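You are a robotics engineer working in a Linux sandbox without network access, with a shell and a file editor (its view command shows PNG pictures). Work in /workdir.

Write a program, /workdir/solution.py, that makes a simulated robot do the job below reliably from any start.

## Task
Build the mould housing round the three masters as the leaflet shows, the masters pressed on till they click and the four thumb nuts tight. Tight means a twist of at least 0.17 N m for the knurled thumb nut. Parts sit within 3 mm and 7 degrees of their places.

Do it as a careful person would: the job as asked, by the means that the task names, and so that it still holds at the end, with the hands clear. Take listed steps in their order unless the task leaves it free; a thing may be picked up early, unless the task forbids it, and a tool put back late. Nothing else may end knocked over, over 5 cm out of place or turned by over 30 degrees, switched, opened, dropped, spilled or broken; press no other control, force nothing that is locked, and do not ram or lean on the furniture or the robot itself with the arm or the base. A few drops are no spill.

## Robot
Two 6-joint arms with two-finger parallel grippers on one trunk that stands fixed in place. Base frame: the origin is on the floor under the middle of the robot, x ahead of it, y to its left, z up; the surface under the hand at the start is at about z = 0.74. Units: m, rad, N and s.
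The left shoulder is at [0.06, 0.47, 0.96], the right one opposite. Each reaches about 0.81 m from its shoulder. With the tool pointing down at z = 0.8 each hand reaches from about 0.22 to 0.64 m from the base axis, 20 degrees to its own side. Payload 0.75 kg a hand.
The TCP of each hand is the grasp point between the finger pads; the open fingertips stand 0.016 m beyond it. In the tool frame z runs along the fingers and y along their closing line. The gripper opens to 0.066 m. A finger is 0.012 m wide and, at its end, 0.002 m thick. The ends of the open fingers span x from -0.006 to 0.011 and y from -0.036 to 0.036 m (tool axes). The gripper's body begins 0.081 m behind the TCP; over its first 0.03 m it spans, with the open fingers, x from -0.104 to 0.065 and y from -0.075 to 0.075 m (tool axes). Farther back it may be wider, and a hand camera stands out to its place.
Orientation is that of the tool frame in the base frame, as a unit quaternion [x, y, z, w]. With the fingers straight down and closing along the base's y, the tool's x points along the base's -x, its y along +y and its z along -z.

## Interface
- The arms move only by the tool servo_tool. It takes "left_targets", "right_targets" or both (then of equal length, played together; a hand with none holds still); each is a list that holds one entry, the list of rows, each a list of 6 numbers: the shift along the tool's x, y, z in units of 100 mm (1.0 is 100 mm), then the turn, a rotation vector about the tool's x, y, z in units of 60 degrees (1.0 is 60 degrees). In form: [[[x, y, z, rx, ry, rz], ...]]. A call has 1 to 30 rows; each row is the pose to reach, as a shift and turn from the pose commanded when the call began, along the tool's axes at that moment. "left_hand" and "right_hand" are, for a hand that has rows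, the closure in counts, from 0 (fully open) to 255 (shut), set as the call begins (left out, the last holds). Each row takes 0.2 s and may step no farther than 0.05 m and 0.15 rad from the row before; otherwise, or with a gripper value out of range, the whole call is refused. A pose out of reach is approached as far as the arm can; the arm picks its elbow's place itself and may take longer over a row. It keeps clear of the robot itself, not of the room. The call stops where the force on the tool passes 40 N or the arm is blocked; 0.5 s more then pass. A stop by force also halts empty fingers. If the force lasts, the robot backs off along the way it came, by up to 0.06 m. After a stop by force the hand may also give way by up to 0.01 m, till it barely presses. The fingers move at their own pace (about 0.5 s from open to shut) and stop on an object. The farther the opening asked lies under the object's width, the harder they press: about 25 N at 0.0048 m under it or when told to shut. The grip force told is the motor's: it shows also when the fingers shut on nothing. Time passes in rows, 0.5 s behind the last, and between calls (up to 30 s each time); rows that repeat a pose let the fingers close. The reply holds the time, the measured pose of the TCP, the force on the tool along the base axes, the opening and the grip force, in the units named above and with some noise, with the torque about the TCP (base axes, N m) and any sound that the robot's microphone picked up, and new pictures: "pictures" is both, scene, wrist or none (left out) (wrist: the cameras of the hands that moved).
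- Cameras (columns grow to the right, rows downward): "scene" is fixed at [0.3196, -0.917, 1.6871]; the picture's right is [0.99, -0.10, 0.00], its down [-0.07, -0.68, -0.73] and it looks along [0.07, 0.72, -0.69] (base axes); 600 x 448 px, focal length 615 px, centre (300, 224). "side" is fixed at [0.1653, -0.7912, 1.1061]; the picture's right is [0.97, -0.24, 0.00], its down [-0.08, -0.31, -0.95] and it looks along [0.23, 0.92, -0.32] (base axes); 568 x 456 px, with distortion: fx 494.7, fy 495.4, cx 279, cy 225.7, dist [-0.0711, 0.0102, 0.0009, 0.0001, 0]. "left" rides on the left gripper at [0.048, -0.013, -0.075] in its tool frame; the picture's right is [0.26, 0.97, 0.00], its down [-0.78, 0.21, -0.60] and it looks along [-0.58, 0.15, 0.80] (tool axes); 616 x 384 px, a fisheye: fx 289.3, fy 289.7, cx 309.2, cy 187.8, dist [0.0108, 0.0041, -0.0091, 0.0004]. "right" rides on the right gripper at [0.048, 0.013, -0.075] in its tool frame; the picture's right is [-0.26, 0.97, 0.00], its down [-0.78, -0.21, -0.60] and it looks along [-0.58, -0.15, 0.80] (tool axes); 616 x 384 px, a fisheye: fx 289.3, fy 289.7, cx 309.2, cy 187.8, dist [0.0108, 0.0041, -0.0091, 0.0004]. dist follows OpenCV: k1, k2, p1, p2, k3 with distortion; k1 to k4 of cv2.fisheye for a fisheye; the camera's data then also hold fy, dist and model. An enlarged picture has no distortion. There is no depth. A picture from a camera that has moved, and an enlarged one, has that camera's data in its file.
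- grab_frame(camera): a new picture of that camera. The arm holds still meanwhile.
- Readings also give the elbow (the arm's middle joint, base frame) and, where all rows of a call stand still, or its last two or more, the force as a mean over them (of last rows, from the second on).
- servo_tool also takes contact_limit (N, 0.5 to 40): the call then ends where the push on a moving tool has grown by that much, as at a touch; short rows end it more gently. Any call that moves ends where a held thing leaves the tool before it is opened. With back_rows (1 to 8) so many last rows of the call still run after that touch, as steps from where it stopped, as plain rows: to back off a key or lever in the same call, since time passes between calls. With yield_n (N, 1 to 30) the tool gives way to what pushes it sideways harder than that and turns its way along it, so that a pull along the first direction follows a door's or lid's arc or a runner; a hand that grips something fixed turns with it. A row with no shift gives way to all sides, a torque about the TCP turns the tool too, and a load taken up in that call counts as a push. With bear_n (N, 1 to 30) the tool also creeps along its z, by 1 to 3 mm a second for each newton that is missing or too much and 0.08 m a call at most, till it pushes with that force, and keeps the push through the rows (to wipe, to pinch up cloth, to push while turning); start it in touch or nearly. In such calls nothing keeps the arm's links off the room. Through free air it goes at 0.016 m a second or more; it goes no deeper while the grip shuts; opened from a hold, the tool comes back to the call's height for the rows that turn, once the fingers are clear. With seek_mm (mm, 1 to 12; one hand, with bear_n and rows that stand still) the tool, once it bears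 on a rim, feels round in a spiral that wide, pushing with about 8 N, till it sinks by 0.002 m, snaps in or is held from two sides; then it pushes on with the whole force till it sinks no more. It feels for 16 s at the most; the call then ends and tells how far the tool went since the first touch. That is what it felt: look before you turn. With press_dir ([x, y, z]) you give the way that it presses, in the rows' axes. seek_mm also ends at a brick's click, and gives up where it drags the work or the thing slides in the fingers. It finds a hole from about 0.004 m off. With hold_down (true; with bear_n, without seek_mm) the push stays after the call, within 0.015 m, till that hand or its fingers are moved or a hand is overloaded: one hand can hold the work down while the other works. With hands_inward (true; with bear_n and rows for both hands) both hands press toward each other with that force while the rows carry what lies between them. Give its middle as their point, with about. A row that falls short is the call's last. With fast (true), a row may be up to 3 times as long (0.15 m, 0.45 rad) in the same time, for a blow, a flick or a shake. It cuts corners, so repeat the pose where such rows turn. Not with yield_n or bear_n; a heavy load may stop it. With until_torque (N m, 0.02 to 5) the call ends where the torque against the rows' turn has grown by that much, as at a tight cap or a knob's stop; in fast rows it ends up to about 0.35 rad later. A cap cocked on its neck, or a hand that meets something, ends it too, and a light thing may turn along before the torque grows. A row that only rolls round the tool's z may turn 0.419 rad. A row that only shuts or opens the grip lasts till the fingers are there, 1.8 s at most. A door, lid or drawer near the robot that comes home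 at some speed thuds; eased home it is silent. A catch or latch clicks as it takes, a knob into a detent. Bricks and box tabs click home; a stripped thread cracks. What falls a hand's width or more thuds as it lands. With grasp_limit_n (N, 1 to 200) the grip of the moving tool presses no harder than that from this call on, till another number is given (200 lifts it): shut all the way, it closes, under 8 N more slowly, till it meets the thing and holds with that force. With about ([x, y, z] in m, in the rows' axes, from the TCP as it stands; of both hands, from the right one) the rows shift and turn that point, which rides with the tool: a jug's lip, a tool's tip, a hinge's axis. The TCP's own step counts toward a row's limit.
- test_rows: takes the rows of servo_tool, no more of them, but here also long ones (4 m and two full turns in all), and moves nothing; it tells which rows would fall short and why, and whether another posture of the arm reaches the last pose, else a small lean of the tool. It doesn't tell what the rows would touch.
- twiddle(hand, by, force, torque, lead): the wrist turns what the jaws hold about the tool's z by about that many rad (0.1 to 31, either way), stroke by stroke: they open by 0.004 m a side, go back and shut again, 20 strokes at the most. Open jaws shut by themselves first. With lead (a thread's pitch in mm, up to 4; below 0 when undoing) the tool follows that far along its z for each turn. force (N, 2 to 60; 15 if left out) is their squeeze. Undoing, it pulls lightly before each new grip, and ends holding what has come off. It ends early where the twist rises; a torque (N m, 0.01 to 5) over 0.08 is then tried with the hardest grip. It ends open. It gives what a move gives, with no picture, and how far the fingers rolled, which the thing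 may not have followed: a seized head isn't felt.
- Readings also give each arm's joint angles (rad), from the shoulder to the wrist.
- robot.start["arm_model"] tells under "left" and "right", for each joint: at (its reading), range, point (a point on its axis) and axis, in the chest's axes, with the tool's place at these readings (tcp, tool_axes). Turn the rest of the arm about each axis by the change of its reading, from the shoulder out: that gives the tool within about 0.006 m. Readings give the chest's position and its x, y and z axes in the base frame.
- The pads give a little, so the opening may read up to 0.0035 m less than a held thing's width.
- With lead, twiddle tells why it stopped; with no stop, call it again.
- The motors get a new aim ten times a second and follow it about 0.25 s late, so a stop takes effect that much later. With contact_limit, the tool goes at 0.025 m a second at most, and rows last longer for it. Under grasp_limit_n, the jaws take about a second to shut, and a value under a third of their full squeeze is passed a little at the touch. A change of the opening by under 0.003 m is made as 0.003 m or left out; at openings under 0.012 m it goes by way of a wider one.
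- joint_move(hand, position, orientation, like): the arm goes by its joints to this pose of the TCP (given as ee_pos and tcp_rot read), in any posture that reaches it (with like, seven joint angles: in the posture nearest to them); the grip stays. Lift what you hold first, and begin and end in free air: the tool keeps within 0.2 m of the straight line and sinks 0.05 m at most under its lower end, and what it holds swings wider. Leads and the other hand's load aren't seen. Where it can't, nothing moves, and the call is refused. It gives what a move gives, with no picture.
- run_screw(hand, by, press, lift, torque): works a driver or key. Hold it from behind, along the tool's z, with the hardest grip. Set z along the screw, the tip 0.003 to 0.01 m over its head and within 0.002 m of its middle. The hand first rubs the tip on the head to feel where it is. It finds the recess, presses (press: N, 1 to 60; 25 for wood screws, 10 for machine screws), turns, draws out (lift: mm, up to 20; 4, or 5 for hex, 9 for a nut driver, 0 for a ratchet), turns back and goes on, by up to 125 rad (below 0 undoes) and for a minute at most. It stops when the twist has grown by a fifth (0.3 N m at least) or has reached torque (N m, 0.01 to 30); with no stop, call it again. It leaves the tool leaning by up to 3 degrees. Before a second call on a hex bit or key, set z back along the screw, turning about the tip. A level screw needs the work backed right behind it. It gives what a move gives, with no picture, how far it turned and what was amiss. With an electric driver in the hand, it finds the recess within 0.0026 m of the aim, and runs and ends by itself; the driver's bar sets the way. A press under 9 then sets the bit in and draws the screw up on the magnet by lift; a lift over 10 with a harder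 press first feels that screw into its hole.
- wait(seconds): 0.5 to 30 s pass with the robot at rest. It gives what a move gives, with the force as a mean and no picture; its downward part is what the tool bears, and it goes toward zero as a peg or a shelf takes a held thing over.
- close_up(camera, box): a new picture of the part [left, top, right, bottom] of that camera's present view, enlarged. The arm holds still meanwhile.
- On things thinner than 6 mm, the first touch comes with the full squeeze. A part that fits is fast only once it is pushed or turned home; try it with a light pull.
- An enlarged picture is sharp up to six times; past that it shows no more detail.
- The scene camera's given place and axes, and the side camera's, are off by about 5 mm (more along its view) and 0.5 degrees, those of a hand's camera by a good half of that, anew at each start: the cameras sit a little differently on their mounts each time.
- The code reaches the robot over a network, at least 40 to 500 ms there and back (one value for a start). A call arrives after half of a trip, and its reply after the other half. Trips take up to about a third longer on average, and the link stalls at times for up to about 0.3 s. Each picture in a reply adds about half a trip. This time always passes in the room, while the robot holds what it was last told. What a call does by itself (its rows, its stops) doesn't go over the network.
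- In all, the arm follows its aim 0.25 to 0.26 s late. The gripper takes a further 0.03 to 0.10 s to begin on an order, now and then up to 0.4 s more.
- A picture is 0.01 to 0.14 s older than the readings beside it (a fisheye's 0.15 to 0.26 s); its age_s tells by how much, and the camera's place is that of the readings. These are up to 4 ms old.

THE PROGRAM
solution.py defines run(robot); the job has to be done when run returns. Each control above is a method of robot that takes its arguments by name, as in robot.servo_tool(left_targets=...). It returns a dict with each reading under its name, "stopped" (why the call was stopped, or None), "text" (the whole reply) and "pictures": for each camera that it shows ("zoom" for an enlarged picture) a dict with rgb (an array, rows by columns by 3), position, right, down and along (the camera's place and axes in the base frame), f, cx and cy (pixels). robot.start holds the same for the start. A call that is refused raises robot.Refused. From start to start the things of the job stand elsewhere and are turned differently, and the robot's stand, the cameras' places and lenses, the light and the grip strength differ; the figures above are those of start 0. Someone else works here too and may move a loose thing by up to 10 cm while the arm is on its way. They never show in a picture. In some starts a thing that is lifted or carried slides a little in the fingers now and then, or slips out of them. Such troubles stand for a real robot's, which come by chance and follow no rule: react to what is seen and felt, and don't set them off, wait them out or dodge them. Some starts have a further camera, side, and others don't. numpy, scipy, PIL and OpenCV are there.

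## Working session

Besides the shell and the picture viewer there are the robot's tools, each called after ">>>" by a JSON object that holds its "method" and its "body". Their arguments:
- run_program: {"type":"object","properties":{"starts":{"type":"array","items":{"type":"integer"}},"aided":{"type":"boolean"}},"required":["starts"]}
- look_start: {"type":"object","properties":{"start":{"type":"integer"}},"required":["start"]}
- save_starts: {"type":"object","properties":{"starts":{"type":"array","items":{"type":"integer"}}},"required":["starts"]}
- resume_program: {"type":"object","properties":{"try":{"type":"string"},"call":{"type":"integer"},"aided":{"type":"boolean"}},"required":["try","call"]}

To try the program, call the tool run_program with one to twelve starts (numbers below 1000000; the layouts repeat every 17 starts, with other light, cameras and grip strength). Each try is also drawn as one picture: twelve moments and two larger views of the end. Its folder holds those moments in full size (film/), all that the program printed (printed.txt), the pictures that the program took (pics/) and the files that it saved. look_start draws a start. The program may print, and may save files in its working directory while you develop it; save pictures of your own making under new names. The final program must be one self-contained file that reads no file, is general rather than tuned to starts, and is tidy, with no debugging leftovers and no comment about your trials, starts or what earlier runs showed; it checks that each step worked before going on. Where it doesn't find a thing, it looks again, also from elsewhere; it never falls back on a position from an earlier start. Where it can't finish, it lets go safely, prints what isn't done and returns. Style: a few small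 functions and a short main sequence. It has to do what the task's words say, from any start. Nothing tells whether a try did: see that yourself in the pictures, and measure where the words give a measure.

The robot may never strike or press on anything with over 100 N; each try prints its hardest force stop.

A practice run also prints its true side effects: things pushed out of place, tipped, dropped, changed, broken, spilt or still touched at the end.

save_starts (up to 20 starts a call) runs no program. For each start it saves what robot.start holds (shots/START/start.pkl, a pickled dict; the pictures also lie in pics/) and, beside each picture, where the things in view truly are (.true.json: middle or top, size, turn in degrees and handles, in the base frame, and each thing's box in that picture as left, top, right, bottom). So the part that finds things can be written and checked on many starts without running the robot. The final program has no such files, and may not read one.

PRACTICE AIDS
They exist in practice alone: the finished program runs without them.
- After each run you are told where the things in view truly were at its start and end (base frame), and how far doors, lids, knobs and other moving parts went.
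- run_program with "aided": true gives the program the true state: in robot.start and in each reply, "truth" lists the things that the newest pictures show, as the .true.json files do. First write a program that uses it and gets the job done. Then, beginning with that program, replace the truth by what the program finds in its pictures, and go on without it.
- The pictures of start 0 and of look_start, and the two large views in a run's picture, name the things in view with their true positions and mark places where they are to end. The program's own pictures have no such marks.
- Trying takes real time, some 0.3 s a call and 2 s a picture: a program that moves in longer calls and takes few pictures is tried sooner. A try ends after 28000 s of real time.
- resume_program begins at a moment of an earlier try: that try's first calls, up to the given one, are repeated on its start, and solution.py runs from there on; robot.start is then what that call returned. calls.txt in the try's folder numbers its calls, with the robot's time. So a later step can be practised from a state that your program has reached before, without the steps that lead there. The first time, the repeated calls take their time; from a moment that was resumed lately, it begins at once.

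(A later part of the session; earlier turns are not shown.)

```bash
cd /workdir; cat src/a_math.py src/bb_kit.py src/c_vision.py
```

```text
import contextlib
import functools
import itertools

import cv2
import numpy as np
from scipy.spatial import ConvexHull
from scipy.spatial.transform import Rotation

MM = 0.001
DEG = np.pi / 180
UP = np.array([0.0, 0.0, 1.0])


class Trouble(Exception):
    """A step did not work out."""


# ---------------------------------------------------------------- rigid motions

def unit(v):
    v = np.asarray(v, float)
    return v / np.maximum(np.linalg.norm(v, axis=-1, keepdims=True), 1e-12)


def pose(p=(0, 0, 0), R=np.eye(3)):
    """The 4 x 4 matrix of a place and a rotation; stacks of either give a stack."""
    p = np.asarray(p, float)
    T = np.zeros(np.broadcast_shapes(p.shape[:-1], R.shape[:-2]) + (4, 4))
    T[..., :3, :3], T[..., :3, 3], T[..., 3, 3] = R, p, 1
    return T


def shift(x=0.0, y=0.0, z=0.0):
    return pose(np.stack(np.broadcast_arrays(x, y, z), -1))


def turn(vector):
    vector = np.asarray(vector, float)
    return pose(R=Rotation.from_rotvec(vector.reshape(-1, 3)).as_matrix().reshape(vector.shape + (3,)))


def rot_x(a):
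    return turn(np.multiply.outer(a, (1, 0, 0)))


def rot_y(a):
    return turn(np.multiply.outer(a, (0, 1, 0)))


def rot_z(a):
    return turn(np.multiply.outer(a, (0, 0, 1)))


def inv(T):
    R = np.swapaxes(T[..., :3, :3], -1, -2)
    return pose(-(R @ T[..., :3, 3:])[..., 0], R)


def apply(T, points):
    points = np.asarray(points, float)
    if points.ndim == 1:
        return T[..., :3, :3] @ points + T[..., :3, 3]
    return points @ np.swapaxes(T[..., :3, :3], -1, -2) + T[..., None, :3, 3]


def about(point, T):
    """The motion T, made about a point instead of the origin."""
    return pose(point) @ T @ pose(-np.asarray(point))


def to_vector(T):
    """Shift and rotation vector of a pose."""
    turns = Rotation.from_matrix(T[..., :3, :3].reshape(-1, 3, 3)).as_rotvec()
    return np.concatenate([T[..., :3, 3], turns.reshape(T.shape[:-2] + (3,))], -1)


def from_vector(v):
    return pose(v[..., :3], turn(v[..., 3:])[..., :3, :3])


def between(A, B, shares):
    """Poses at these shares of the straight way from A to B."""
    return A @ from_vector(np.multiply.outer(shares, to_vector(inv(A) @ B)))


def gap(A, B):
    """Distance and angle between two poses."""
    v = to_vector(inv(A) @ B)
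    return np.linalg.norm(v[..., :3], axis=-1), np.linalg.norm(v[..., 3:], axis=-1)


def swing(a, b):
    """The shortest turn that takes direction a to direction b."""
    return turn(unit(np.cross(a, b)) * np.arctan2(np.linalg.norm(np.cross(a, b)), np.dot(a, b)))


def wrap(a, period=2 * np.pi):
    return (a + period / 2) % period - period / 2


def best_of(options):
    """The option whose first entry is the greatest."""
    return max(options, key=lambda option: option[0])


def doubt(shift_mm, turn_deg):
    """Covariance of a pose from its standard deviations, one for all axes or one for each."""
    return np.diag(np.r_[np.ones(3) * shift_mm * MM, np.ones(3) * turn_deg * DEG] ** 2)


def seen_from(T, spread):
    """A covariance given along the base's axes, along those of a pose."""
    turned = np.kron(np.eye(2), T[:3, :3].T)
    return turned @ spread @ turned.T


# ---------------------------------------------------------------- the kit, in millimetres

STUDS = np.array([[-45, 75], [-45, -75], [45, 75], [45, -75]])
STUD_TOP, POCKET_DEPTH, BOARD_DEPTH, TABLE_DEPTH = 57.3, 3, 12, 23
PEG_PITCH, PEG_TOP = 40, 6.2
FINGERTIP, PINCH = np.array([3.75, 0, 15.5]) * MM, np.array([3.75, 0, 14.5]) * MM


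def plate_shape():
    edges = [mark(ring(oblong(67.5, 97.5, 5), 0), 1, "white", 3 * MM),
             mark(ring(oblong(3.25, 54.75), 0, (-62.5, 0)), 1, "red", 3 * MM)]
    bodies = [prism(oblong(67.5, 97.5), -BOARD_DEPTH, 0)]
    for at in STUDS:
        edges.append(mark(ring(oblong(12.88, 12.88), 0, at), 1, "any", 3 * MM))
        stud = [(2.5, 0), (2.5, STUD_TOP - 6), (2.5, STUD_TOP - 1.5), (1.3, STUD_TOP)]
        edges += [loft(lathe(part, 20, at), step=step * MM, foot=False) for part, step in ((stud[:2], 3), (stud[1:], 0.5))]
        bodies.append(lathe(stud[::2], 8, at))
    for y in (-PEG_PITCH, 0, PEG_PITCH):
        peg = [(3, 0), (3, PEG_TOP - 1), (2, PEG_TOP)]
        edges.append(loft(lathe(peg, 20, (0, y))))
        bodies.append(lathe(peg[:2], 8, (0, y)))
    return Shape(edges, bodies)


def master_shape(tone, *pieces):
    """A master from pieces, each a profile and its number of sides, with the hole in its foot."""
    hole = mark(ring(circle(3.5, 24), pieces[0][0][0][1]), -1)
    return Shape([loft(lathe(profile, sides), tone) for profile, sides in pieces] + [hole],
                 [lathe(profile, min(sides, 18)) for profile, sides in pieces])


def post_shape():
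    side = np.r_[[[11.88, -2.9], [5.95, -2.9], [5.95, 2.9], [11.88, 2.9]], oblong(11.88, 11.88, 1.3)[:6]]
    outline = np.concatenate([side @ np.linalg.matrix_power([[0, 1], [-1, 0]], k) for k in range(4)])
    bores = [mark(ring(circle(3.5, 24), 23.9 * end), end) for end in (1, -1)]
    corners = [prism(oblong(4.49, 4.49), -23.9, 23.9, at) for at in oblong(7.39, 7.39)]
    return Shape([loft(prism(outline, -23.9, 23.9))] + bores, [prism(oblong(5.95, 5.95), -23.9, 23.9)] + corners)


def wall_shape(half_length):
    slab = prism(oblong(2, half_length), -22, 22)
    return Shape([loft(slab, "blue")], [slab])


def frame_shape():
    edges = [loft(prism(oblong(57, 87, 4), -3, 3), "any", 3 * MM)]
    for face in (1, -1):
        edges.append(mark(ring(oblong(33.2, 63.2, 2.5), 3 * face), face, "any", 3 * MM))
        edges += [mark(ring(circle(3.9, 24), 3 * face, at), face) for at in STUDS]
    bars = [prism(oblong(12, 87), -3, 3, (x, 0)) for x in (45, -45)]
    return Shape(edges, bars + [prism(oblong(57, 12), -3, 3, (0, y)) for y in (75, -75)])


def nut_shape():
    disc, collar = lathe([(12.3, -2.5), (12.3, 6.5)]), lathe([(6, -6.5), (6, -2.5)])
    bores = [mark(ring(circle(2.73, 24), 6.5 * end), end) for end in (1, -1)]
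    return Shape([loft(disc, "brass"), loft(collar, "brass")] + bores, [disc[:, ::2], collar[:, ::3]])


def finger_rings(half_opening, side):
    """Cross-sections of a finger in the tool's axes, from its root to its tip."""
    sections = [(-76, -22, 22, 5, 29), (-58, -30, 30, 6, 29), (-25, -15.6, 17, 3.55, 18), (15.5, -1.2, 8.7, -0.35, 1.5)]
    rings = []
    for z, left, right, inner, outer in sections:
        outline = np.array([[right, outer], [left, outer], [left, inner], [right, inner]]) + (0, half_opening)
        rings.append(ring((outline * (1, side))[::side], z))
    return np.array(rings)


def block(x, y, z):
    return np.array(list(itertools.product(x, y, z))) * MM


@functools.cache
def finger_shape(half_opening):
    fingers = [finger_rings(half_opening, side) for side in (1, -1)]
    return Shape([loft(rings[2:], "black", foot=False) for rings in fingers],
                 [rings[k:k + 2] for rings in fingers for k in (2, 1, 0)])


def palm_shape():
    """The fingers' rail, both camera housings and the wrist."""
    rail = np.r_[block((-23, 23), (-77, 77), (-73, -112)), block((-40, 30), (-30, 30), (-85, -112))]
    cube = np.r_[block((20, 66), (-26, 26), (-86,)), block((52,), (-26, 26), (-98, -73))]
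    box = np.r_[block((-122, -40), (-23, 23), (-110, -141)), block((-106,), (-23, 23), (-93,))]
    return Shape([], [rail, cube, box, block((-40, 40), (-40, 40), (-110, -240))])


PLATE, PALM = plate_shape(), palm_shape()


def grasps(width, points, angles, spin=0, roll=0, risk=0):
    """Tool poses that pinch a part at these points across its y (turned by spin and roll), leaned by these angles."""
    turned = rot_z(spin * DEG) @ rot_x(roll * DEG)
    return [(pose(np.array(point) * MM) @ turned @ rot_y(np.pi + side * angle * DEG) @ pose(-PINCH), width * MM, risk)
            for point in points for angle in angles for side in ((1, -1) if angle % 180 else (1,))]


class Kind:
    """A kind of part: its shape about its middle, the turns that leave it the same, how it lies and how it is held."""

    def __init__(self, name, shape, tone, spins, flips, rests, holds, topple=0, leans=()):
        self.name, self.shape, self.tone, self.round = name, shape, tone, spins == 24
        self.spins, self.flips, self.stances, self.topple = spins, flips, rests, topple
        self.likes = (rot_z(np.arange(spins) * 2 * np.pi / spins) @ rot_y(np.arange(flips) * np.pi)[:, None]).reshape(-1, 4, 4)
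        self.rests = [self.grounded(rot_y(tilt * DEG) @ rot_z(spin * DEG)) for tilt, spin in rests]
        self.grasps, self.widths, self.risks = map(np.array, zip(*holds))
        self.lies = [rot_z(np.arange(0, 360 // (flips if tilt % 180 else spins), 15) * DEG) @ rot_y(tilt * DEG) @ rot_z(spin * DEG)
                     for tilt, spin in rests + [(lean, 0) for lean in leans]]
        self.half = np.abs(shape.corners).max(0)

    def grounded(self, T):
        return shift(z=-apply(T, self.shape.corners)[:, 2].min()) @ T


def wall_kind(name, half_length, places):
    holds = grasps(4, [(0, y, 12) for y in places], (0, 15, 30, 40, 50, 60, 68), 90)
    by_edges = grasps(44, [(0, y, 0) for y in (0, half_length - 12)], (65, 78, 90, 102, 115), roll=90)
    holds += [(T @ shift(z=-1.5 * MM), width, 2) for T, width, _ in by_edges]
    return Kind(name, wall_shape(half_length), "blue", 2, 2, [(0, 0), (90, 0)], holds)


ANGLES = (0, 15, 30, 45, 60, 75, 90, 105, 120, 140)
EGG_PROFILE = [(12.2, -17), (12.2, -7), (12.94, -5), (12.94, -1), (12.5, 3), (11.1, 7), (9.84, 10), (7.8, 13),
               (5.6, 15), (3.55, 16.3), (1, 17)]
EGG = Kind("egg", master_shape("orange", (EGG_PROFILE, 36)), "orange", 24, 1, [(0, 0), (105, 0)],
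           grasps(25, [(0, 0, -9)], ANGLES), 24)
CONE = Kind("cone", master_shape("red", ([(12, -18), (12, -7.7), (3.3, 17), (2.6, 18)], 36)), "red", 24, 1,
            [(0, 0), (109, 0)], grasps(24, [(0, 0, -11.5)], ANGLES), 26)
CRYSTAL = Kind("crystal", master_shape("purple", ([(11.1, -18), (11.1, -10.1)], 36), ([(13, -10.1), (13, 6.9), (0.3, 18)], 6)),
               "purple", 6, 1, [(0, 0), (90, 90)],
               grasps(22.5, [(0, 0, -5)], ANGLES[:-1]) + grasps(26, [(0, 0, -3)], ANGLES[3:], 90), 20)
POST = Kind("post", post_shape(), "any", 4, 2, [(0, 0), (90, 0)],
            grasps(24, [(0, 0, 9)], (0, 15, 30, 40, 50, 60, 75, 90)) + grasps(32.6, [(0, 0, 9)], (30, 40, 50), 45, risk=3)
            + grasps(48, [(0, 0, 0)], (0, 15, 30, 45), roll=90, risk=1), 10)
LONG_WALL, SHORT_WALL = wall_kind("long wall", 68, (-52, -26, 0, 26, 52)), wall_kind("short wall", 38, (-20, 0, 20))
FRAME = Kind("frame", frame_shape(), "black", 2, 2, [(0, 0)],
             grasps(24, [(0, 75, -0.5)], (0, 15, 30)) + grasps(24, [(45, y, -0.5) for y in (-20, 0, 20)], (0, 15, 30), 90))
NUT = Kind("nut", nut_shape(), "brass", 24, 1, [(0, 0), (90, 0), (180, 0)],
           grasps(24.6, [(0, 0, 1)], (0, 15, 30, 40, 50, 60, 90, 130, 180)), 24, leans=(28, 55))
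MASTERS, WALLS = (EGG, CRYSTAL, CONE), (LONG_WALL, SHORT_WALL)
KIT = {FRAME: 1, LONG_WALL: 2, SHORT_WALL: 2, EGG: 1, CRYSTAL: 1, CONE: 1, NUT: 4, POST: 4}


# ---------------------------------------------------------------- pictures

class View:
    """A picture and its camera; T takes the camera's axes (right, down, along) to the base frame."""

    def __init__(self, picture):
        self.rgb = picture["rgb"]
        axes = np.c_[picture["right"], picture["down"], picture["along"]]
        self.T = pose(picture["position"], Rotation.from_matrix(axes).as_matrix())
        self.focal = np.array([picture["f"], picture.get("fy", picture["f"])])
        self.centre = np.array([picture["cx"], picture["cy"]]) - 0.5
        self.fisheye = picture.get("model") == "fisheye"
        self.dist = picture.get("dist", np.zeros(4))
        self.size = np.array(self.rgb.shape[1::-1])
        self.screens, self.slopes = [], {}

    def bend(self, a):
        k = self.dist
        if self.fisheye:
            return a * (1 + a ** 2 * (k[0] + a ** 2 * (k[1] + a ** 2 * (k[2] + a ** 2 * k[3]))))
        return a * (1 + a ** 2 * (k[0] + a ** 2 * k[1]))

    def project(self, points):
        """Pixels of points given in the camera's axes."""
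        off = np.maximum(np.hypot(points[..., 0], points[..., 1]), 1e-9)
        if self.fisheye:
            a = np.minimum(np.arctan2(off, points[..., 2]), 1.4)
        else:
            a = np.minimum(off / np.maximum(points[..., 2], 1e-6), 1.7)
        return points[..., :2] * (self.bend(a) / off)[..., None] * self.focal + self.centre

    def pixels(self, points):
        return self.project(apply(inv(self.T), points))

    def rays(self, pixels):
        """Directions in the base frame in which these pixels look."""
        flat = (np.asarray(pixels, float) - self.centre) / self.focal
        bent = np.maximum(np.linalg.norm(flat, axis=-1, keepdims=True), 1e-9)
        a = bent
        for _ in range(5):
            a = a + bent - self.bend(a)
        a = a if self.fisheye else np.arctan(a)
        return np.concatenate([flat / bent * np.sin(a), np.cos(a)], -1) @ self.T[:3, :3].T

    def ground(self, pixels, height):
        """Where the pixels' rays meet a level plane."""
        rays = self.rays(pixels)
        return self.T[:3, 3] + rays * (height - self.T[2, 3]) / np.minimum(rays[..., 2:], -1e-3)

    def inside(self, pixels, margin=3):
        return ((pixels > margin) & (pixels < self.size - 1 - margin)).all(-1)

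    def sample(self, pixels, image=None):
        image = self.rgb if image is None else image
        grid = np.asarray(pixels, np.float32).reshape(len(pixels), -1, 2)
        colours = cv2.remap(image, grid, None, cv2.INTER_LINEAR, borderMode=cv2.BORDER_REPLICATE)
        return colours.reshape(pixels.shape[:-1] + image.shape[2:]).astype(np.float32)

    def shows(self, grid, screens=()):
        """Where a fine grid of points is not hidden."""
        coarse = grid[1::3, 1::3]
        seen = self.clear(coarse.reshape(-1, 3), screens, 3 * MM).reshape(coarse.shape[:2]).astype(np.uint8)
        return cv2.resize(seen, grid.shape[1::-1], interpolation=cv2.INTER_NEAREST) > 0

    def slope(self, tone, blur):
        """The gradient of a tone's level, or of the brightness."""
        if (tone, blur) not in self.slopes:
            blurred = cv2.GaussianBlur(self.rgb.astype(np.float32), (0, 0), 0.7 * blur)
            level = tone_level(blurred, TONES[tone]) if tone else blurred.mean(2)
            self.slopes[tone, blur] = np.dstack(np.gradient(level)[::-1]) * blur
        return self.slopes[tone, blur]

    def clear(self, points, screens=(), grow=1.0 * MM):
        """Which points of the base frame are in the picture and not behind one of the screens."""
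        seen = self.inside(self.pixels(points))
        for shape, T in list(screens) + self.screens:
            back = inv(T)
            seen[seen] = ~shape.hides(apply(back, self.T[:3, 3]), apply(back, points[seen]), grow)
        return seen


def tone_level(colours, tone):
    """How much of a tone the colours have, on about the scale of the grey levels."""
    r, g, b = np.moveaxis(colours, -1, 0)
    light = 40 + (r + g + b) / 3
    if tone == "white":
        return np.minimum(np.minimum(r, g), b)
    if tone == "black":
        return -1.5 * np.maximum(np.maximum(r, g), b)
    excess = {"red": r - np.maximum(g, b), "orange": r - b, "purple": (r + b) / 2 - g,
              "brass": (r + g) / 2 - b, "blue": b - r}[tone]
    return 120 * excess / light


def visible_edges(view, shape, T, screens=(), limit=500):
    """The shape's edge points that show in the view, their pixels and their outward normals there."""
    edges, eye = shape.edges, apply(inv(T), view.T[:3, 3])
    sight = unit(eye - edges["at"])
    a, b = (sight * edges["face"]).sum(1), (sight * edges["other"]).sum(1)
    outline = (a > 0) != (b > 0)
    shows = np.choose(edges["kind"], [outline, (a > 0) | (b > 0), a > 0.1])
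    shows &= np.abs((sight * edges["along"]).sum(1)) < 0.97
    edges, outline = edges[shows], outline[shows]
    shows = view.clear(apply(T, edges["at"]), screens)
    shows[shows] = ~shape.hides(eye, edges["at"][shows], -0.15 * MM)
    keep = np.flatnonzero(shows)[::int(shows.sum() // limit) + 1]
    edges = edges[keep]
    edges["tone"][~outline[keep] & (edges["kind"] == CREASE) & (edges["tone"] != 1)] = 0
    local = inv(view.T) @ T
    at = view.project(apply(local, edges["at"]))
    normal = unit(view.project(apply(local, edges["at"] + 0.1 * MM * edges["along"])) - at) @ [[0, -1], [1, 0]]
    outward = np.where((edges["kind"] == MARK)[:, None] | (edges["tone"] == 1)[:, None],
                       edges["other"], edges["face"] + edges["other"])
    outward = view.project(apply(local, edges["at"] + 0.1 * MM * outward)) - at
    return edges, at, normal * np.where((outward * normal).sum(1) < 0, -1, 1)[:, None]


def edge_strength(view, edges, at, normal, reach):
    """Contrast across each edge point, for every pixel from -reach to reach along its normal."""
    steps = np.arange(-reach - 1, reach + 2)
    line = at[:, None] + steps[:, None] * normal[:, None]
    side = normal[:, None, ::-1] * [1, -1]
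    colours = sum(view.sample(line + k * side) for k in (-1.5, 0, 1.5)) / 3
    strength = np.linalg.norm(colours[:, 2:] - colours[:, :-2], axis=2) / np.sqrt(3)
    for tone in set(edges["tone"]) - {0}:
        mine = edges["tone"] == tone
        level = tone_level(colours[mine], TONES[tone])
        strength[mine] = np.maximum(level[:, :-2] - level[:, 2:], 0)
    return strength * view.inside(line[:, 1:-1], 1)


def edge_peaks(strength, count=4):
    """Offsets and weights of the strongest steps in each row."""
    left, mid, right = strength[:, :-2], strength[:, 1:-1], strength[:, 2:]
    height = np.where((mid > left) & (mid >= right) & (mid > 4), mid, 0)
    offset = np.arange(mid.shape[1]) - mid.shape[1] // 2 + 0.5 * (right - left) / np.maximum(2 * mid - left - right, 1e-3)
    best = np.argsort(-height, 1)[:, :count]
    height = np.take_along_axis(height, best, 1)
    return np.take_along_axis(offset, best, 1), height ** 2 / (height ** 2 + 15 ** 2)


def edge_rates(view, T, points, normal):
    """How far the edge points move along their normals for each small motion of the pose."""
    local = inv(view.T) @ T
    at = view.project(apply(local, points))
    moves = [np.broadcast_to(axis, points.shape) for axis in np.eye(3)] + [np.cross(axis, points) for axis in np.eye(3)]
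    moved = view.project(apply(local, points + 1e-5 * np.array(moves)))
    return ((moved - at) * normal).sum(2).T / 1e-5


class Fit:
    """A pose found in pictures: support is the share of the edge points that were seen where expected."""

    def __init__(self, T, support=0.0, count=0, information=None):
        self.T, self.support, self.count, self.information = T, support, count, information


def fit_pose(views, shape, T, spread, screens=(), reaches=(14, 7, 4)):
    """Refine a shape's pose on its edges; spread is the doubt (6 x 6 covariance) in its own axes."""
    prior, expected = np.linalg.inv(spread), T
    for reach in reaches:
        rates, offsets, weights, tones = [], [], [], []
        for view in views:
            edges, at, normal = visible_edges(view, shape, T, screens)
            if len(edges):
                offset, weight = edge_peaks(edge_strength(view, edges, at, normal, reach))
                rates.append(edge_rates(view, T, edges["at"], normal))
                offsets.append(offset)
                weights.append(weight)
                tones.append(edges["tone"])
        if sum(map(len, rates)) < 12:
            return Fit(expected, information=prior)
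        rates, offsets, weights, tones = map(np.concatenate, (rates, offsets, weights, tones))
        drift, step = to_vector(inv(expected) @ T), np.zeros(6)
        for width in np.geomspace(reach / 2.5, max(reach / 8, 0.6), 7):
            miss = offsets - (rates @ step)[:, None]
            share = weights * np.exp(-0.5 * (miss / width) ** 2)
            share /= share.sum(1, keepdims=True) + 0.1
            trust = share.sum(1) / (2.5 * width) ** 2
            information = rates.T @ (rates * trust[:, None])
            pull = rates.T @ (share * offsets).sum(1) / (2.5 * width) ** 2
            step = np.linalg.solve(information + prior, pull - prior @ drift)
        T = T @ from_vector(step)
    leeway = np.maximum(0.3 * MM * np.linalg.norm(rates[:, :3], axis=1), 1)[:, None]
    found = (weights * np.exp(-0.5 * ((offsets - (rates @ step)[:, None]) / leeway) ** 2)).max(1)
    support = np.average(found, weights=np.where((tones == 0) & (leeway[:, 0] > 1), 0.3, 1))
    return Fit(T, support, len(rates), information)


def slid(views, shape, T, slides, blur, screens=()):
    """How well a shape's edges match after the best of some shifts, and its pose then."""
    score, count = np.zeros(len(slides)), 20
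    for view in views:
        edges, at, normal = visible_edges(view, shape, T, screens, 150)
        offsets = view.pixels(T[:3, 3] + slides) - view.pixels(T[:3, 3])
        count += len(edges)
        for tone in set(edges["tone"]):
            mine = edges["tone"] == tone
            pixels = at[mine] + offsets[:, None]
            fall = -(view.sample(pixels, view.slope(tone, blur)) * normal[mine]).sum(2)
            score += (np.clip(fall if tone else 0.6 * abs(fall), 0, 20 if tone else 10) * view.inside(pixels)).sum(1)
    return score.max() / count, pose(slides[score.argmax()]) @ T


def nudged(view, shape, guesses, reach):
    """The guess whose edges match best when it is slid across the picture by up to reach pixels."""
    stride, middle = max(reach // 18, 2), guesses[0][:3, 3]
    rays = view.rays(view.pixels(middle) + np.mgrid[-reach:reach + 1:stride, -reach:reach + 1:stride].reshape(2, -1).T)
    slides = view.T[:3, 3] + rays * np.linalg.norm(middle - view.T[:3, 3]) - middle
    return best_of(slid([view], shape, T, slides, stride) for T in guesses)[1]
```

```bash
cd /workdir; cat src/d_arm.py src/f_scene.py src/g_bench.py
```

```text
# ---------------------------------------------------------------- arms

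UPPER_ARM, ELBOW_OFFSET, FOREARM, HAND = 0.3, 0.05955, 0.3, 0.19975
JOINT_LOW = np.array([-2.9, -1.7, 0.33, -2.7, 0.2, -2.95])
JOINT_HIGH = np.array([2.9, 1.25, 3.0, 2.7, 2.12, 2.95])
FRICTION = np.array([[4, 2, 9, 3, 3, 4], [0, 22, 0, 0, 0, 0]]) * 1e-3
WEIGHT = np.array([[0, 2, -6, 0, -2, 0], [0, -52, 0, 0, 0, 0]]) * 1e-3
STIFFNESS = np.array([43, 265, 227, 10.4, 37, 10.4])
OPENING, SIDE_LIMIT = 66 * MM, 0.56


def forward(shoulder, q):
    """Tool pose at these six joint angles."""
    q = np.moveaxis(q, -1, 0)
    elbow = pose(shoulder) @ rot_z(q[0]) @ rot_y(q[1]) @ shift(ELBOW_OFFSET, 0, UPPER_ARM)
    wrist = elbow @ rot_y(q[2]) @ rot_z(q[3]) @ shift(z=FOREARM)
    return wrist @ rot_y(q[4]) @ rot_z(q[5]) @ shift(z=HAND)


def backward(shoulder, T):
    """Joint angles for a tool pose, with the elbow up."""
    x, y, z = np.moveaxis(T[..., :3, 3] - HAND * T[..., :3, 2] - shoulder, -1, 0)
    upper, slant = np.hypot(ELBOW_OFFSET, UPPER_ARM), np.arctan2(ELBOW_OFFSET, UPPER_ARM)
    bend = np.arccos(np.clip((x * x + y * y + z * z - upper ** 2 - FOREARM ** 2) / (2 * upper * FOREARM), -1, 1))
    waist = np.arctan2(y, x)
    lift = np.arctan2(np.hypot(x, y), z) - np.arctan2(FOREARM * np.sin(bend), upper + FOREARM * np.cos(bend)) - slant
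    R = inv(rot_z(waist) @ rot_y(lift + bend + slant)) @ T
    return np.stack([waist, lift, bend + slant, np.arctan2(R[..., 1, 2], R[..., 0, 2]),
                     np.arccos(np.clip(R[..., 2, 2], -1, 1)), np.arctan2(R[..., 2, 1], -R[..., 2, 0])], -1)


def corrected(shoulder, T, errors):
    """Where the tool truly is at a reading, given the errors of the joints' zeros and of the shoulder's place."""
    return forward(shoulder + errors[6:], backward(shoulder, T) + errors[:6])


def hand_down(p, roll=0.0, lean=0.0, heading=0.0):
    """The tool pointing down, its camera toward the robot; then rolled, and leaned toward a heading."""
    return pose(p) @ rot_z(heading) @ rot_y(-lean) @ rot_z(roll - heading) @ rot_y(np.pi)


class Arm:
    """One arm. All poses are true ones: the readings and commands are corrected by the joints' offsets."""

    def __init__(self, robot, name):
        self.robot, self.name, self.reply = robot, name, robot.start
        self.side = 1 if name == "left" else -1
        self.shoulder = np.array([0.06, 0.47 * self.side, 0.96])
        self.errors, self.droop, self.held, self.hold, self.heard = np.zeros(9), np.zeros(6), None, None, ""
        self.aim, self.adrift, self.unlucky = self.reading(), True, []
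        self.lens = View(robot.start["pictures"][name])
        self.eye = inv(self.aim) @ self.lens.T

    def reading(self):
        turned = Rotation.from_quat(self.reply[self.name + "_tcp_rot"]).as_matrix()
        return pose(self.reply[self.name + "_ee_pos"], turned)

    def corrected(self, T):
        return corrected(self.shoulder, T, self.errors)

    @property
    def tool(self):
        return self.corrected(self.reading())

    @property
    def target(self):
        return self.corrected(self.aim)

    @property
    def width(self):
        return self.reply[self.name + "_width"]

    @property
    def load(self):
        return self.reply[self.name + "_force"][2]

    @property
    def holding(self):
        return self.held is not None and self.width > 0.35 * self.held.kind.widths.min()

    @property
    def fingers(self):
        return finger_shape(round(self.width / 2 / MM))

    def joints(self, T):
        return backward(self.shoulder + self.errors[6:], T) - self.errors[:6]

    def slack(self, T):
        """How far the joints stay from their limits, and the wrist from the table's side; below zero is out of reach."""
        q = self.joints(T)
        beside = SIDE_LIMIT - abs(T[..., 1, 3] - HAND * T[..., 1, 2])
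        return np.minimum(np.minimum(q - JOINT_LOW, JOINT_HIGH - q).min(-1), 10 * beside)

    def play(self, poses, opening=None, fast=False):
        """Command a run of poses, one for each row; tells whether it ran to its end."""
        options = {"fast": True} if fast else {}
        if opening is not None:
            options[self.name + "_hand"] = int(round(255 * np.clip(1 - opening / OPENING, 0, 1)))
        stops = np.r_[[self.aim], forward(self.shoulder, self.joints(np.reshape(poses, (-1, 4, 4))))]
        steps, angles = gap(stops[:-1], stops[1:])
        counts = np.maximum(steps / 0.048, angles / (0.44 if fast else 0.145)).astype(int) + 1
        aims = np.concatenate([between(a, b, np.arange(1, n + 1) / n) for a, b, n in zip(stops, stops[1:], counts)])
        for part in np.array_split(aims, (len(aims) + 20) // 21):
            rows = to_vector(inv(self.aim) @ part) / np.repeat([0.1, np.pi / 3], 3)
            self.take(self.robot.servo_tool(**{self.name + "_targets": [rows.tolist()]}, **options))
            if self.reply["stopped"]:
                self.aim, self.adrift = self.reading(), True
                return False
            self.aim = part[-1]
        return True

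    def take(self, reply):
        self.reply = reply
        self.heard += " ".join(line for line in reply["text"].splitlines() if line.startswith("heard"))

    def drive(self, joints, opening=None, fast=False):
        return self.play(forward(self.shoulder + self.errors[6:], joints + self.errors[:6]), opening, fast)

    def follow(self, poses, opening=None, rest=1, free=True, fast=False):
        """Go through poses, commanding each joint ahead by as much as friction and weight hold it back."""
        q = self.joints(np.r_[[self.tool], poses])
        reach = np.hypot(*(poses[:, :3, 3] - HAND * poses[:, :3, 2] - self.shoulder)[:, :2].T)[:, None]
        friction, weight = (base + reach * rate for base, rate in (FRICTION, WEIGHT))
        sense = np.tanh(np.diff(q, axis=0) / 0.004)
        ahead = q[1:] + friction * sense + weight + self.droop
        done = self.drive(np.r_[ahead, ahead[[-1] * rest]], opening, fast)
        if done and free and len(poses) > 4:
            self.droop += np.clip(q[-1] - self.joints(self.tool), -0.01, 0.01) * (0, 0.3, 0.3, 0, 0.2, 0)
        return done

    def rates(self, point):
        """How a point on the tool moves, and how the tool turns, for each joint."""
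        tool = self.tool
        moved = forward(self.shoulder + self.errors[6:], self.joints(tool) + self.errors[:6] + 1e-6 * np.eye(6))
        return np.c_[apply(moved, point) - apply(tool, point), to_vector(moved @ inv(tool))[:, 3:]].T / 1e-6

    def grip(self, opening):
        return self.play(self.target, opening)

    def zero(self):
        """Make the commanded pose a known one."""
        turned = Rotation.from_matrix(self.aim[:3, :3]).as_quat()
        self.take(self.robot.joint_move(hand=self.name, position=self.aim[:3, 3].tolist(), orientation=turned.tolist(),
                                        like=list(self.reply[self.name + "_joint angles"])))
        self.adrift = False

    def way(self, start, end, step=0.04, angle=0.13):
        """Poses along the even motion of all joints from one pose to another."""
        shoulder = self.shoulder + self.errors[6:]
        q = backward(shoulder, np.array([start, end]))
        count = 1
        while True:
            poses = forward(shoulder, np.linspace(q[0], q[1], count + 1))
            steps, angles = gap(poses[:-1], poses[1:])
            excess = max(steps.max() / step, angles.max() / angle)
            if excess <= 1:
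                return poses[1:]
            count = int(np.ceil(count * excess))

    def view(self, picture):
        """A picture from this hand's camera, with the camera's true place and the fingers in front of it."""
        view = View(picture)
        view.read, view.T, view.screens = self.reading(), self.tool @ self.eye, [(self.fingers, self.tool)]
        return view

    def look(self, points=None, margin=12):
        """A picture, enlarged round the points if some are given."""
        if points is None:
            return self.view(self.robot.grab_frame(camera=self.name)["pictures"][self.name])
        pixels = np.clip(self.lens.project(apply(inv(self.tool @ self.eye), points)), 0, self.lens.size)
        distance = np.linalg.norm(np.mean(points, 0) - (self.tool @ self.eye)[:3, 3])
        half = np.clip(max(np.ptp(pixels, axis=0).max() / 2 + margin, 13 / distance), 55, 170)
        middle = np.clip((pixels.min(0) + pixels.max(0)) / 2, half, self.lens.size - half)
        box = [int(edge) for edge in np.r_[middle - half, middle + half]]
        return self.view(self.robot.close_up(camera=self.name, box=box)["pictures"]["zoom"])


# ---------------------------------------------------------------- the scene and what may hit what

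BOARD, TABLE_EDGE, LEAFLET_EDGE = (-185, 115, 340), -225, 160
RACKS = [(SHORT_WALL, -85), (SHORT_WALL, -30), (LONG_WALL, 25), (LONG_WALL, 80)]
RACK_Y, FRAME_REST = -225, (40, 230)
HOMES = [(FRAME, shift(*np.array([*FRAME_REST, 3]) * MM))] + [(kind, shift(x * MM, RACK_Y * MM, 10 * MM)) for kind, x in RACKS]
TALLEST, LOOSE_TOP = 70 * MM, 48 * MM
STAND_FRONT, STAND_TOP = 0.183, 0.846


def fittings_shape():
    """The wooden blocks that hold the walls and the rails under the frame, in the plate's axes."""
    blocks = [prism(oblong(4.7, 5.8), -BOARD_DEPTH, 0, (x + 7.2 * a, RACK_Y + 0.72 * b * kind.half[1] / MM))
              for kind, x in RACKS for a in (1, -1) for b in (1, -1)]
    rails = [prism(oblong(60, 6), -BOARD_DEPTH, 0, np.add(FRAME_REST, (0, y))) for y in (40, -40)]
    return Shape([], blocks + rails)


FITTINGS = fittings_shape()


class Thing:
    def __init__(self, kind, T):
        self.kind, self.T, self.slot = kind, T, None

    @property
    def corners(self):
        return apply(self.T, self.kind.shape.corners)


def ground_height(x, y):
    """Height of the board or the table at places given in the plate's axes."""
    on_board = (x > BOARD[0] * MM) & (x < BOARD[1] * MM) & (abs(y) < BOARD[2] * MM)
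    return -np.where(on_board, BOARD_DEPTH, TABLE_DEPTH) * MM


class Relief:
    """A height map of everything in the way, widened by each of a few margins."""

    LOW, SIZE, MARGINS = np.array([-0.45, -0.6]), (850, 1200), (1, 3, 7)

    def __init__(self, board, plate, things, leaflet_edge, blind):
        self.back = inv(board)
        x, y = np.ix_(*(low + np.arange(n) * MM for low, n in zip(self.LOW, self.SIZE)))
        self.heights = np.float32(ground_height(x, y))
        for shape, T in [(PLATE, plate), (FITTINGS, board)] + [(thing.kind.shape, thing.T) for thing in things]:
            self.stamp(apply(self.back @ T, shape.skin(0.7 * MM)))
        self.ground = self.heights.copy()
        if blind:
            self.heights[:] = TALLEST + 20 * MM
        stand = board[0, 0] * x + board[0, 1] * y + board[0, 3] < STAND_FRONT
        self.heights[stand] = np.maximum(self.heights[stand], STAND_TOP - board[2, 3])
        self.heights = np.maximum(self.heights, np.float32(2.5 * (x - np.interp(y, *leaflet_edge)) - TABLE_DEPTH * MM))
        discs = [cv2.getStructuringElement(cv2.MORPH_ELLIPSE, (2 * m + 1,) * 2) for m in self.MARGINS]
        self.maps = [cv2.dilate(self.heights, disc) for disc in discs]

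    def cells(self, points):
        cells = ((points[..., :2] - self.LOW) / MM + 0.5).astype(np.int32)
        return np.clip(cells[..., 0], 0, self.SIZE[0] - 1), np.clip(cells[..., 1], 0, self.SIZE[1] - 1)

    def stamp(self, points):
        np.maximum.at(self.heights, self.cells(points), np.float32(points[:, 2]))

    def dropped(self, shape, T):
        """A pose moved up or down till the shape lies on what is under it."""
        points = apply(self.back @ T, shape.skin(3 * MM))
        return shift(z=np.sort(self.ground[self.cells(points)] - points[:, 2])[-4]) @ T

    def room(self, poses, points):
        """For each pose, with how many of the margins the points that ride on it stay clear."""
        levels, points = [np.zeros(0, int)], np.float32(points)
        for k in range(0, len(poses), 200):
            moved = apply(np.float32(self.back @ poses[k:k + 200]), points)
            which, low = np.nonzero((moved[..., 2] < TALLEST + 21 * MM) | (moved[..., 0] > LEAFLET_EDGE * MM))
            cells, height = self.cells(moved[which, low]), moved[which, low, 2]
            levels.append(sum(np.bincount(which, height <= heights[cells], len(moved)) == 0 for heights in self.maps))
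        return np.concatenate(levels)


@functools.cache
def hand_points(half_opening):
    """Points on the hand, those of the palm set out a little, and between fingers that are wide apart."""
    palm = [solid.skin(step * MM) for solid, step in zip(PALM.solids, (10, 8, 10, 30))]
    palm = [points + 3 * MM * unit(points - solid.middle) for points, solid in zip(palm, PALM.solids)]
    fingers = [solid.skin(step * MM) for solid, step in zip(finger_shape(half_opening).solids, (4, 8, 12) * 2)]
    gaps = [block((-x, x), (0,), (z,)) for x, z in ((16, -25), (23, -41), (30, -58)) if half_opening > 14]
    return np.concatenate(fingers + gaps + palm)


# ---------------------------------------------------------------- moving about

class Bench:
    """The two arms and what is known of the things before them."""

    def __init__(self, robot):
        self.robot, self.arms = robot, [Arm(robot, name) for name in ("left", "right")]
        self.things, self.slots, self.blind, self.calibration = [], leaflet(), True, None
        self.board = self.plate = shift(0.47, 0, PLATE_HEIGHT)

    def move_plate(self, T):
        for thing in self.things:
            if thing.slot is not None:
                thing.T = T @ inv(self.plate) @ thing.T
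        self.plate = T

    def other(self, arm):
        return self.arms[arm is self.arms[0]]

    def relief(self, *without, also=()):
        held = [arm.held for arm in self.arms]
        things = [thing for thing in self.things if thing not in without and thing not in held]
        return Relief(self.board, self.plate, things + list(also), self.leaflet_edge(), self.blind)

    def leaflet_edge(self):
        """How far the hands may go toward the leaflet, all along the board: farther where a part lies out there."""
        y = np.arange(-0.6, 0.6, 0.01)
        edge = np.full_like(y, LEAFLET_EDGE * MM)
        for thing in self.things:
            x, middle = apply(inv(self.board), thing.T[:3, 3])[:2]
            edge = np.maximum(edge, min(x + 0.035, 0.21) - 0.4 * np.maximum(abs(y - middle) - 0.03, 0))
        return y, edge


def screens(bench, T, thing=None):
    """What may hide a thing at a pose: the racks, other things close to it, and the fingers that hold it."""
    near = [t for t in bench.things if t is not thing and np.linalg.norm(t.T[:3, 3] - T[:3, 3]) < 0.13]
    hands = [(arm.fingers, arm.tool) for arm in bench.arms if thing and arm.held is thing]
    return [(t.kind.shape, t.T) for t in near] + [(FITTINGS, bench.board)] + hands


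def load_points(arm):
    points = hand_points(round(arm.width / 2 / MM))
    if arm.held is None:
        return points
    return np.r_[points, apply(arm.hold, arm.held.kind.shape.skin(4 * MM))]


def hand_gap(tool, half_opening, poses):
    """How far a hand at each of these poses stays from one at the tool's pose."""
    points = apply(inv(tool) @ poses, np.r_[PALM.skin(25 * MM), finger_shape(6).skin(20 * MM)])
    return np.minimum(PALM.distance(points), finger_shape(half_opening).distance(points)).min(-1)


def rest_pose(arm):
    return hand_down((0.22, 0.44 * arm.side, 1.0))


def raised(arm, T, height):
    """A pose this much higher, drawn in toward the shoulder as far as the arm's reach demands."""
    inward = unit((arm.shoulder - T[:3, 3]) * (1, 1, 0))
    poses = pose(height * UP + np.outer(np.arange(0, 0.1, 0.005), inward)) @ T
    return poses[np.argmax(arm.slack(poses) > 0.02)]


def route(bench, arm, goal):
    """A clear way to a pose: straight by the joints, or over the top."""
    relief, points, start = bench.relief(), load_points(arm), arm.tool
    best, far = (0, None), np.hypot(*(goal - start)[:2, 3]) > 0.04
    least = [max(bench.board[2, 3] + LOOSE_TOP - apply(T, points)[:, 2].min(), 0) * far for T in (start, goal)]
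    for rise, drop in np.add(sorted(itertools.product((0, 0.03, 0.06, 0.1, 0.16), repeat=2), key=sum), least):
        stops = [start] + [raised(arm, T, h) for T, h in ((start, rise), (goal, drop)) if h] + [goal]
        fine = np.concatenate([arm.way(a, b, 8 * MM, 0.05) for a, b in zip(stops, stops[1:])])
        room = relief.room(fine, points)
        inner = relief.room(shift(z=-10 * MM) @ fine, points)[4:-4]
        level = room.min() and room.min() + min(inner, default=3)
        if level > best[0]:
            best = level, stops
        if level >= min(room[0], room[-1]) + 3:
            break
    if not best[0]:
        raise Trouble("no clear way for the " + arm.name + " arm")
    return np.concatenate([arm.way(a, b) for a, b in zip(best[1], best[1][1:])])


def travel(bench, arm, goal, opening=None):
    if not arm.follow(route(bench, arm, goal), opening, 2) or gap(arm.tool, goal)[0] > 28 * MM:
        raise Trouble("the " + arm.name + " arm was stopped on its way")


def park(bench, arm):
    if gap(arm.tool, rest_pose(arm))[0] > 0.03:
        travel(bench, arm, rest_pose(arm))
    if arm.adrift:
        arm.zero()


def viewpoints(bench, arm, point, distances, leans=(0, 20, 40)):
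    """Poses within reach and clear of everything in which the camera sees a point just past the fingertips."""
    heading = np.arctan2(*(point - arm.shoulder)[1::-1])
    poses = np.array([hand_down((0, 0, 0), heading + roll * DEG, lean * DEG, heading + side * DEG)
                      for roll in range(-150, 151, 30) for lean in leans for side in (-50, 0, 50)[lean == 0:3 - (lean == 0)]])
    sight = unit(FINGERTIP - arm.eye[:3, 3])
    poses = np.concatenate([pose(point - apply(poses, arm.eye[:3, 3] + distance * sight)) @ poses for distance in distances])
    poses = poses[arm.slack(poses) > 0.08]
    return poses[bench.relief().room(shift(z=-10 * MM) @ poses, load_points(arm)) == 3]


def find_plate(bench, arm):
    """Look down from one place after another till the plate is seen, stripe and all."""
    for x, y, roll in [(0.3, 0.15, 0), (0.4, 0.2, -0.4), (0.28, 0.05, 0.3), (0.36, 0.33, -0.8), (0.42, 0.1, -1.2)]:
        T = hand_down((x, y * arm.side, 1.06), roll * arm.side, 0.15, -0.7 * arm.side)
        if arm.slack(T) < 0:
            continue
        travel(bench, arm, T)
        view = arm.look()
        guess = spot_plate(view)
        fits = [sight_plate(view, guess @ rot_z(half_turn)) for half_turn in (0, np.pi)]
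        stripes = [apply(fit.T, np.linspace((-62.5, -50, 0), (-62.5, 50, 0), 21) * MM) for fit in fits]
        reds = [(view.clear(s) & (tone_level(view.sample(view.pixels(s)), "red") > 30)).sum() for s in stripes]
        if max(reds) > 7 and fits[np.argmax(reds)].support > 0.55:
            return fits[np.argmax(reds)].T
    raise Trouble("the base plate is not found")


def calibrate(bench, arm, count=8):
    """Sight the plate from postures that differ as much as possible, and solve for the arm's errors."""
    poses = viewpoints(bench, arm, bench.plate[:3, 3], (0.21, 0.26), (0, 15, 30, 45))
    joints = arm.joints(poses) * (3, 3, 3, 2, 2, 1)
    chosen = [np.argmin(abs(joints[:, 5]))]
    while len(chosen) < count:
        chosen.append(np.linalg.norm(joints[:, None] - joints[chosen], axis=2).min(1).argmax())
    views = []
    for T in poses[sorted(chosen, key=lambda k: joints[k, 5])]:
        travel(bench, arm, T)
        views.append(arm.look(apply(arm.tool, arm.fingers.corners[arm.fingers.corners[:, 2] > 0]), 35))
    fits = [sight_plate(view, bench.plate) for view in views]
    good = [(view, fit) for view, fit in zip(views, fits) if fit.support > 0.55]
    if len(good) < count / 2 + 1:
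        raise Trouble("the plate is seen too seldom to calibrate the " + arm.name + " arm")
    for view, fit in good:
        bench.calibration.add(arm, view, fit)
    bench.calibration.eyes[bench.arms.index(arm)] = fit_fingers(arm, views[::3])
    bench.calibration.solve()
    bench.board = bench.plate = bench.calibration.plate


def overview(bench, arm, x, y, distance=0.3):
    """A wide picture round a place of the board, as much from above as the arm can."""
    poses = viewpoints(bench, arm, apply(bench.board, (x * MM, y * MM, -BOARD_DEPTH * MM)), (distance,), (0, 12, 24, 36))
    if not len(poses):
        return []
    cameras = poses @ arm.eye
    cost = 3 * cameras[:, 2, 2] + abs(cameras[:, 0, 0]) + 0.2 * abs(arm.joints(poses) - arm.joints(arm.tool)).max(1)
    travel(bench, arm, poses[cost.argmin()], OPENING)
    return [arm.look()]
```

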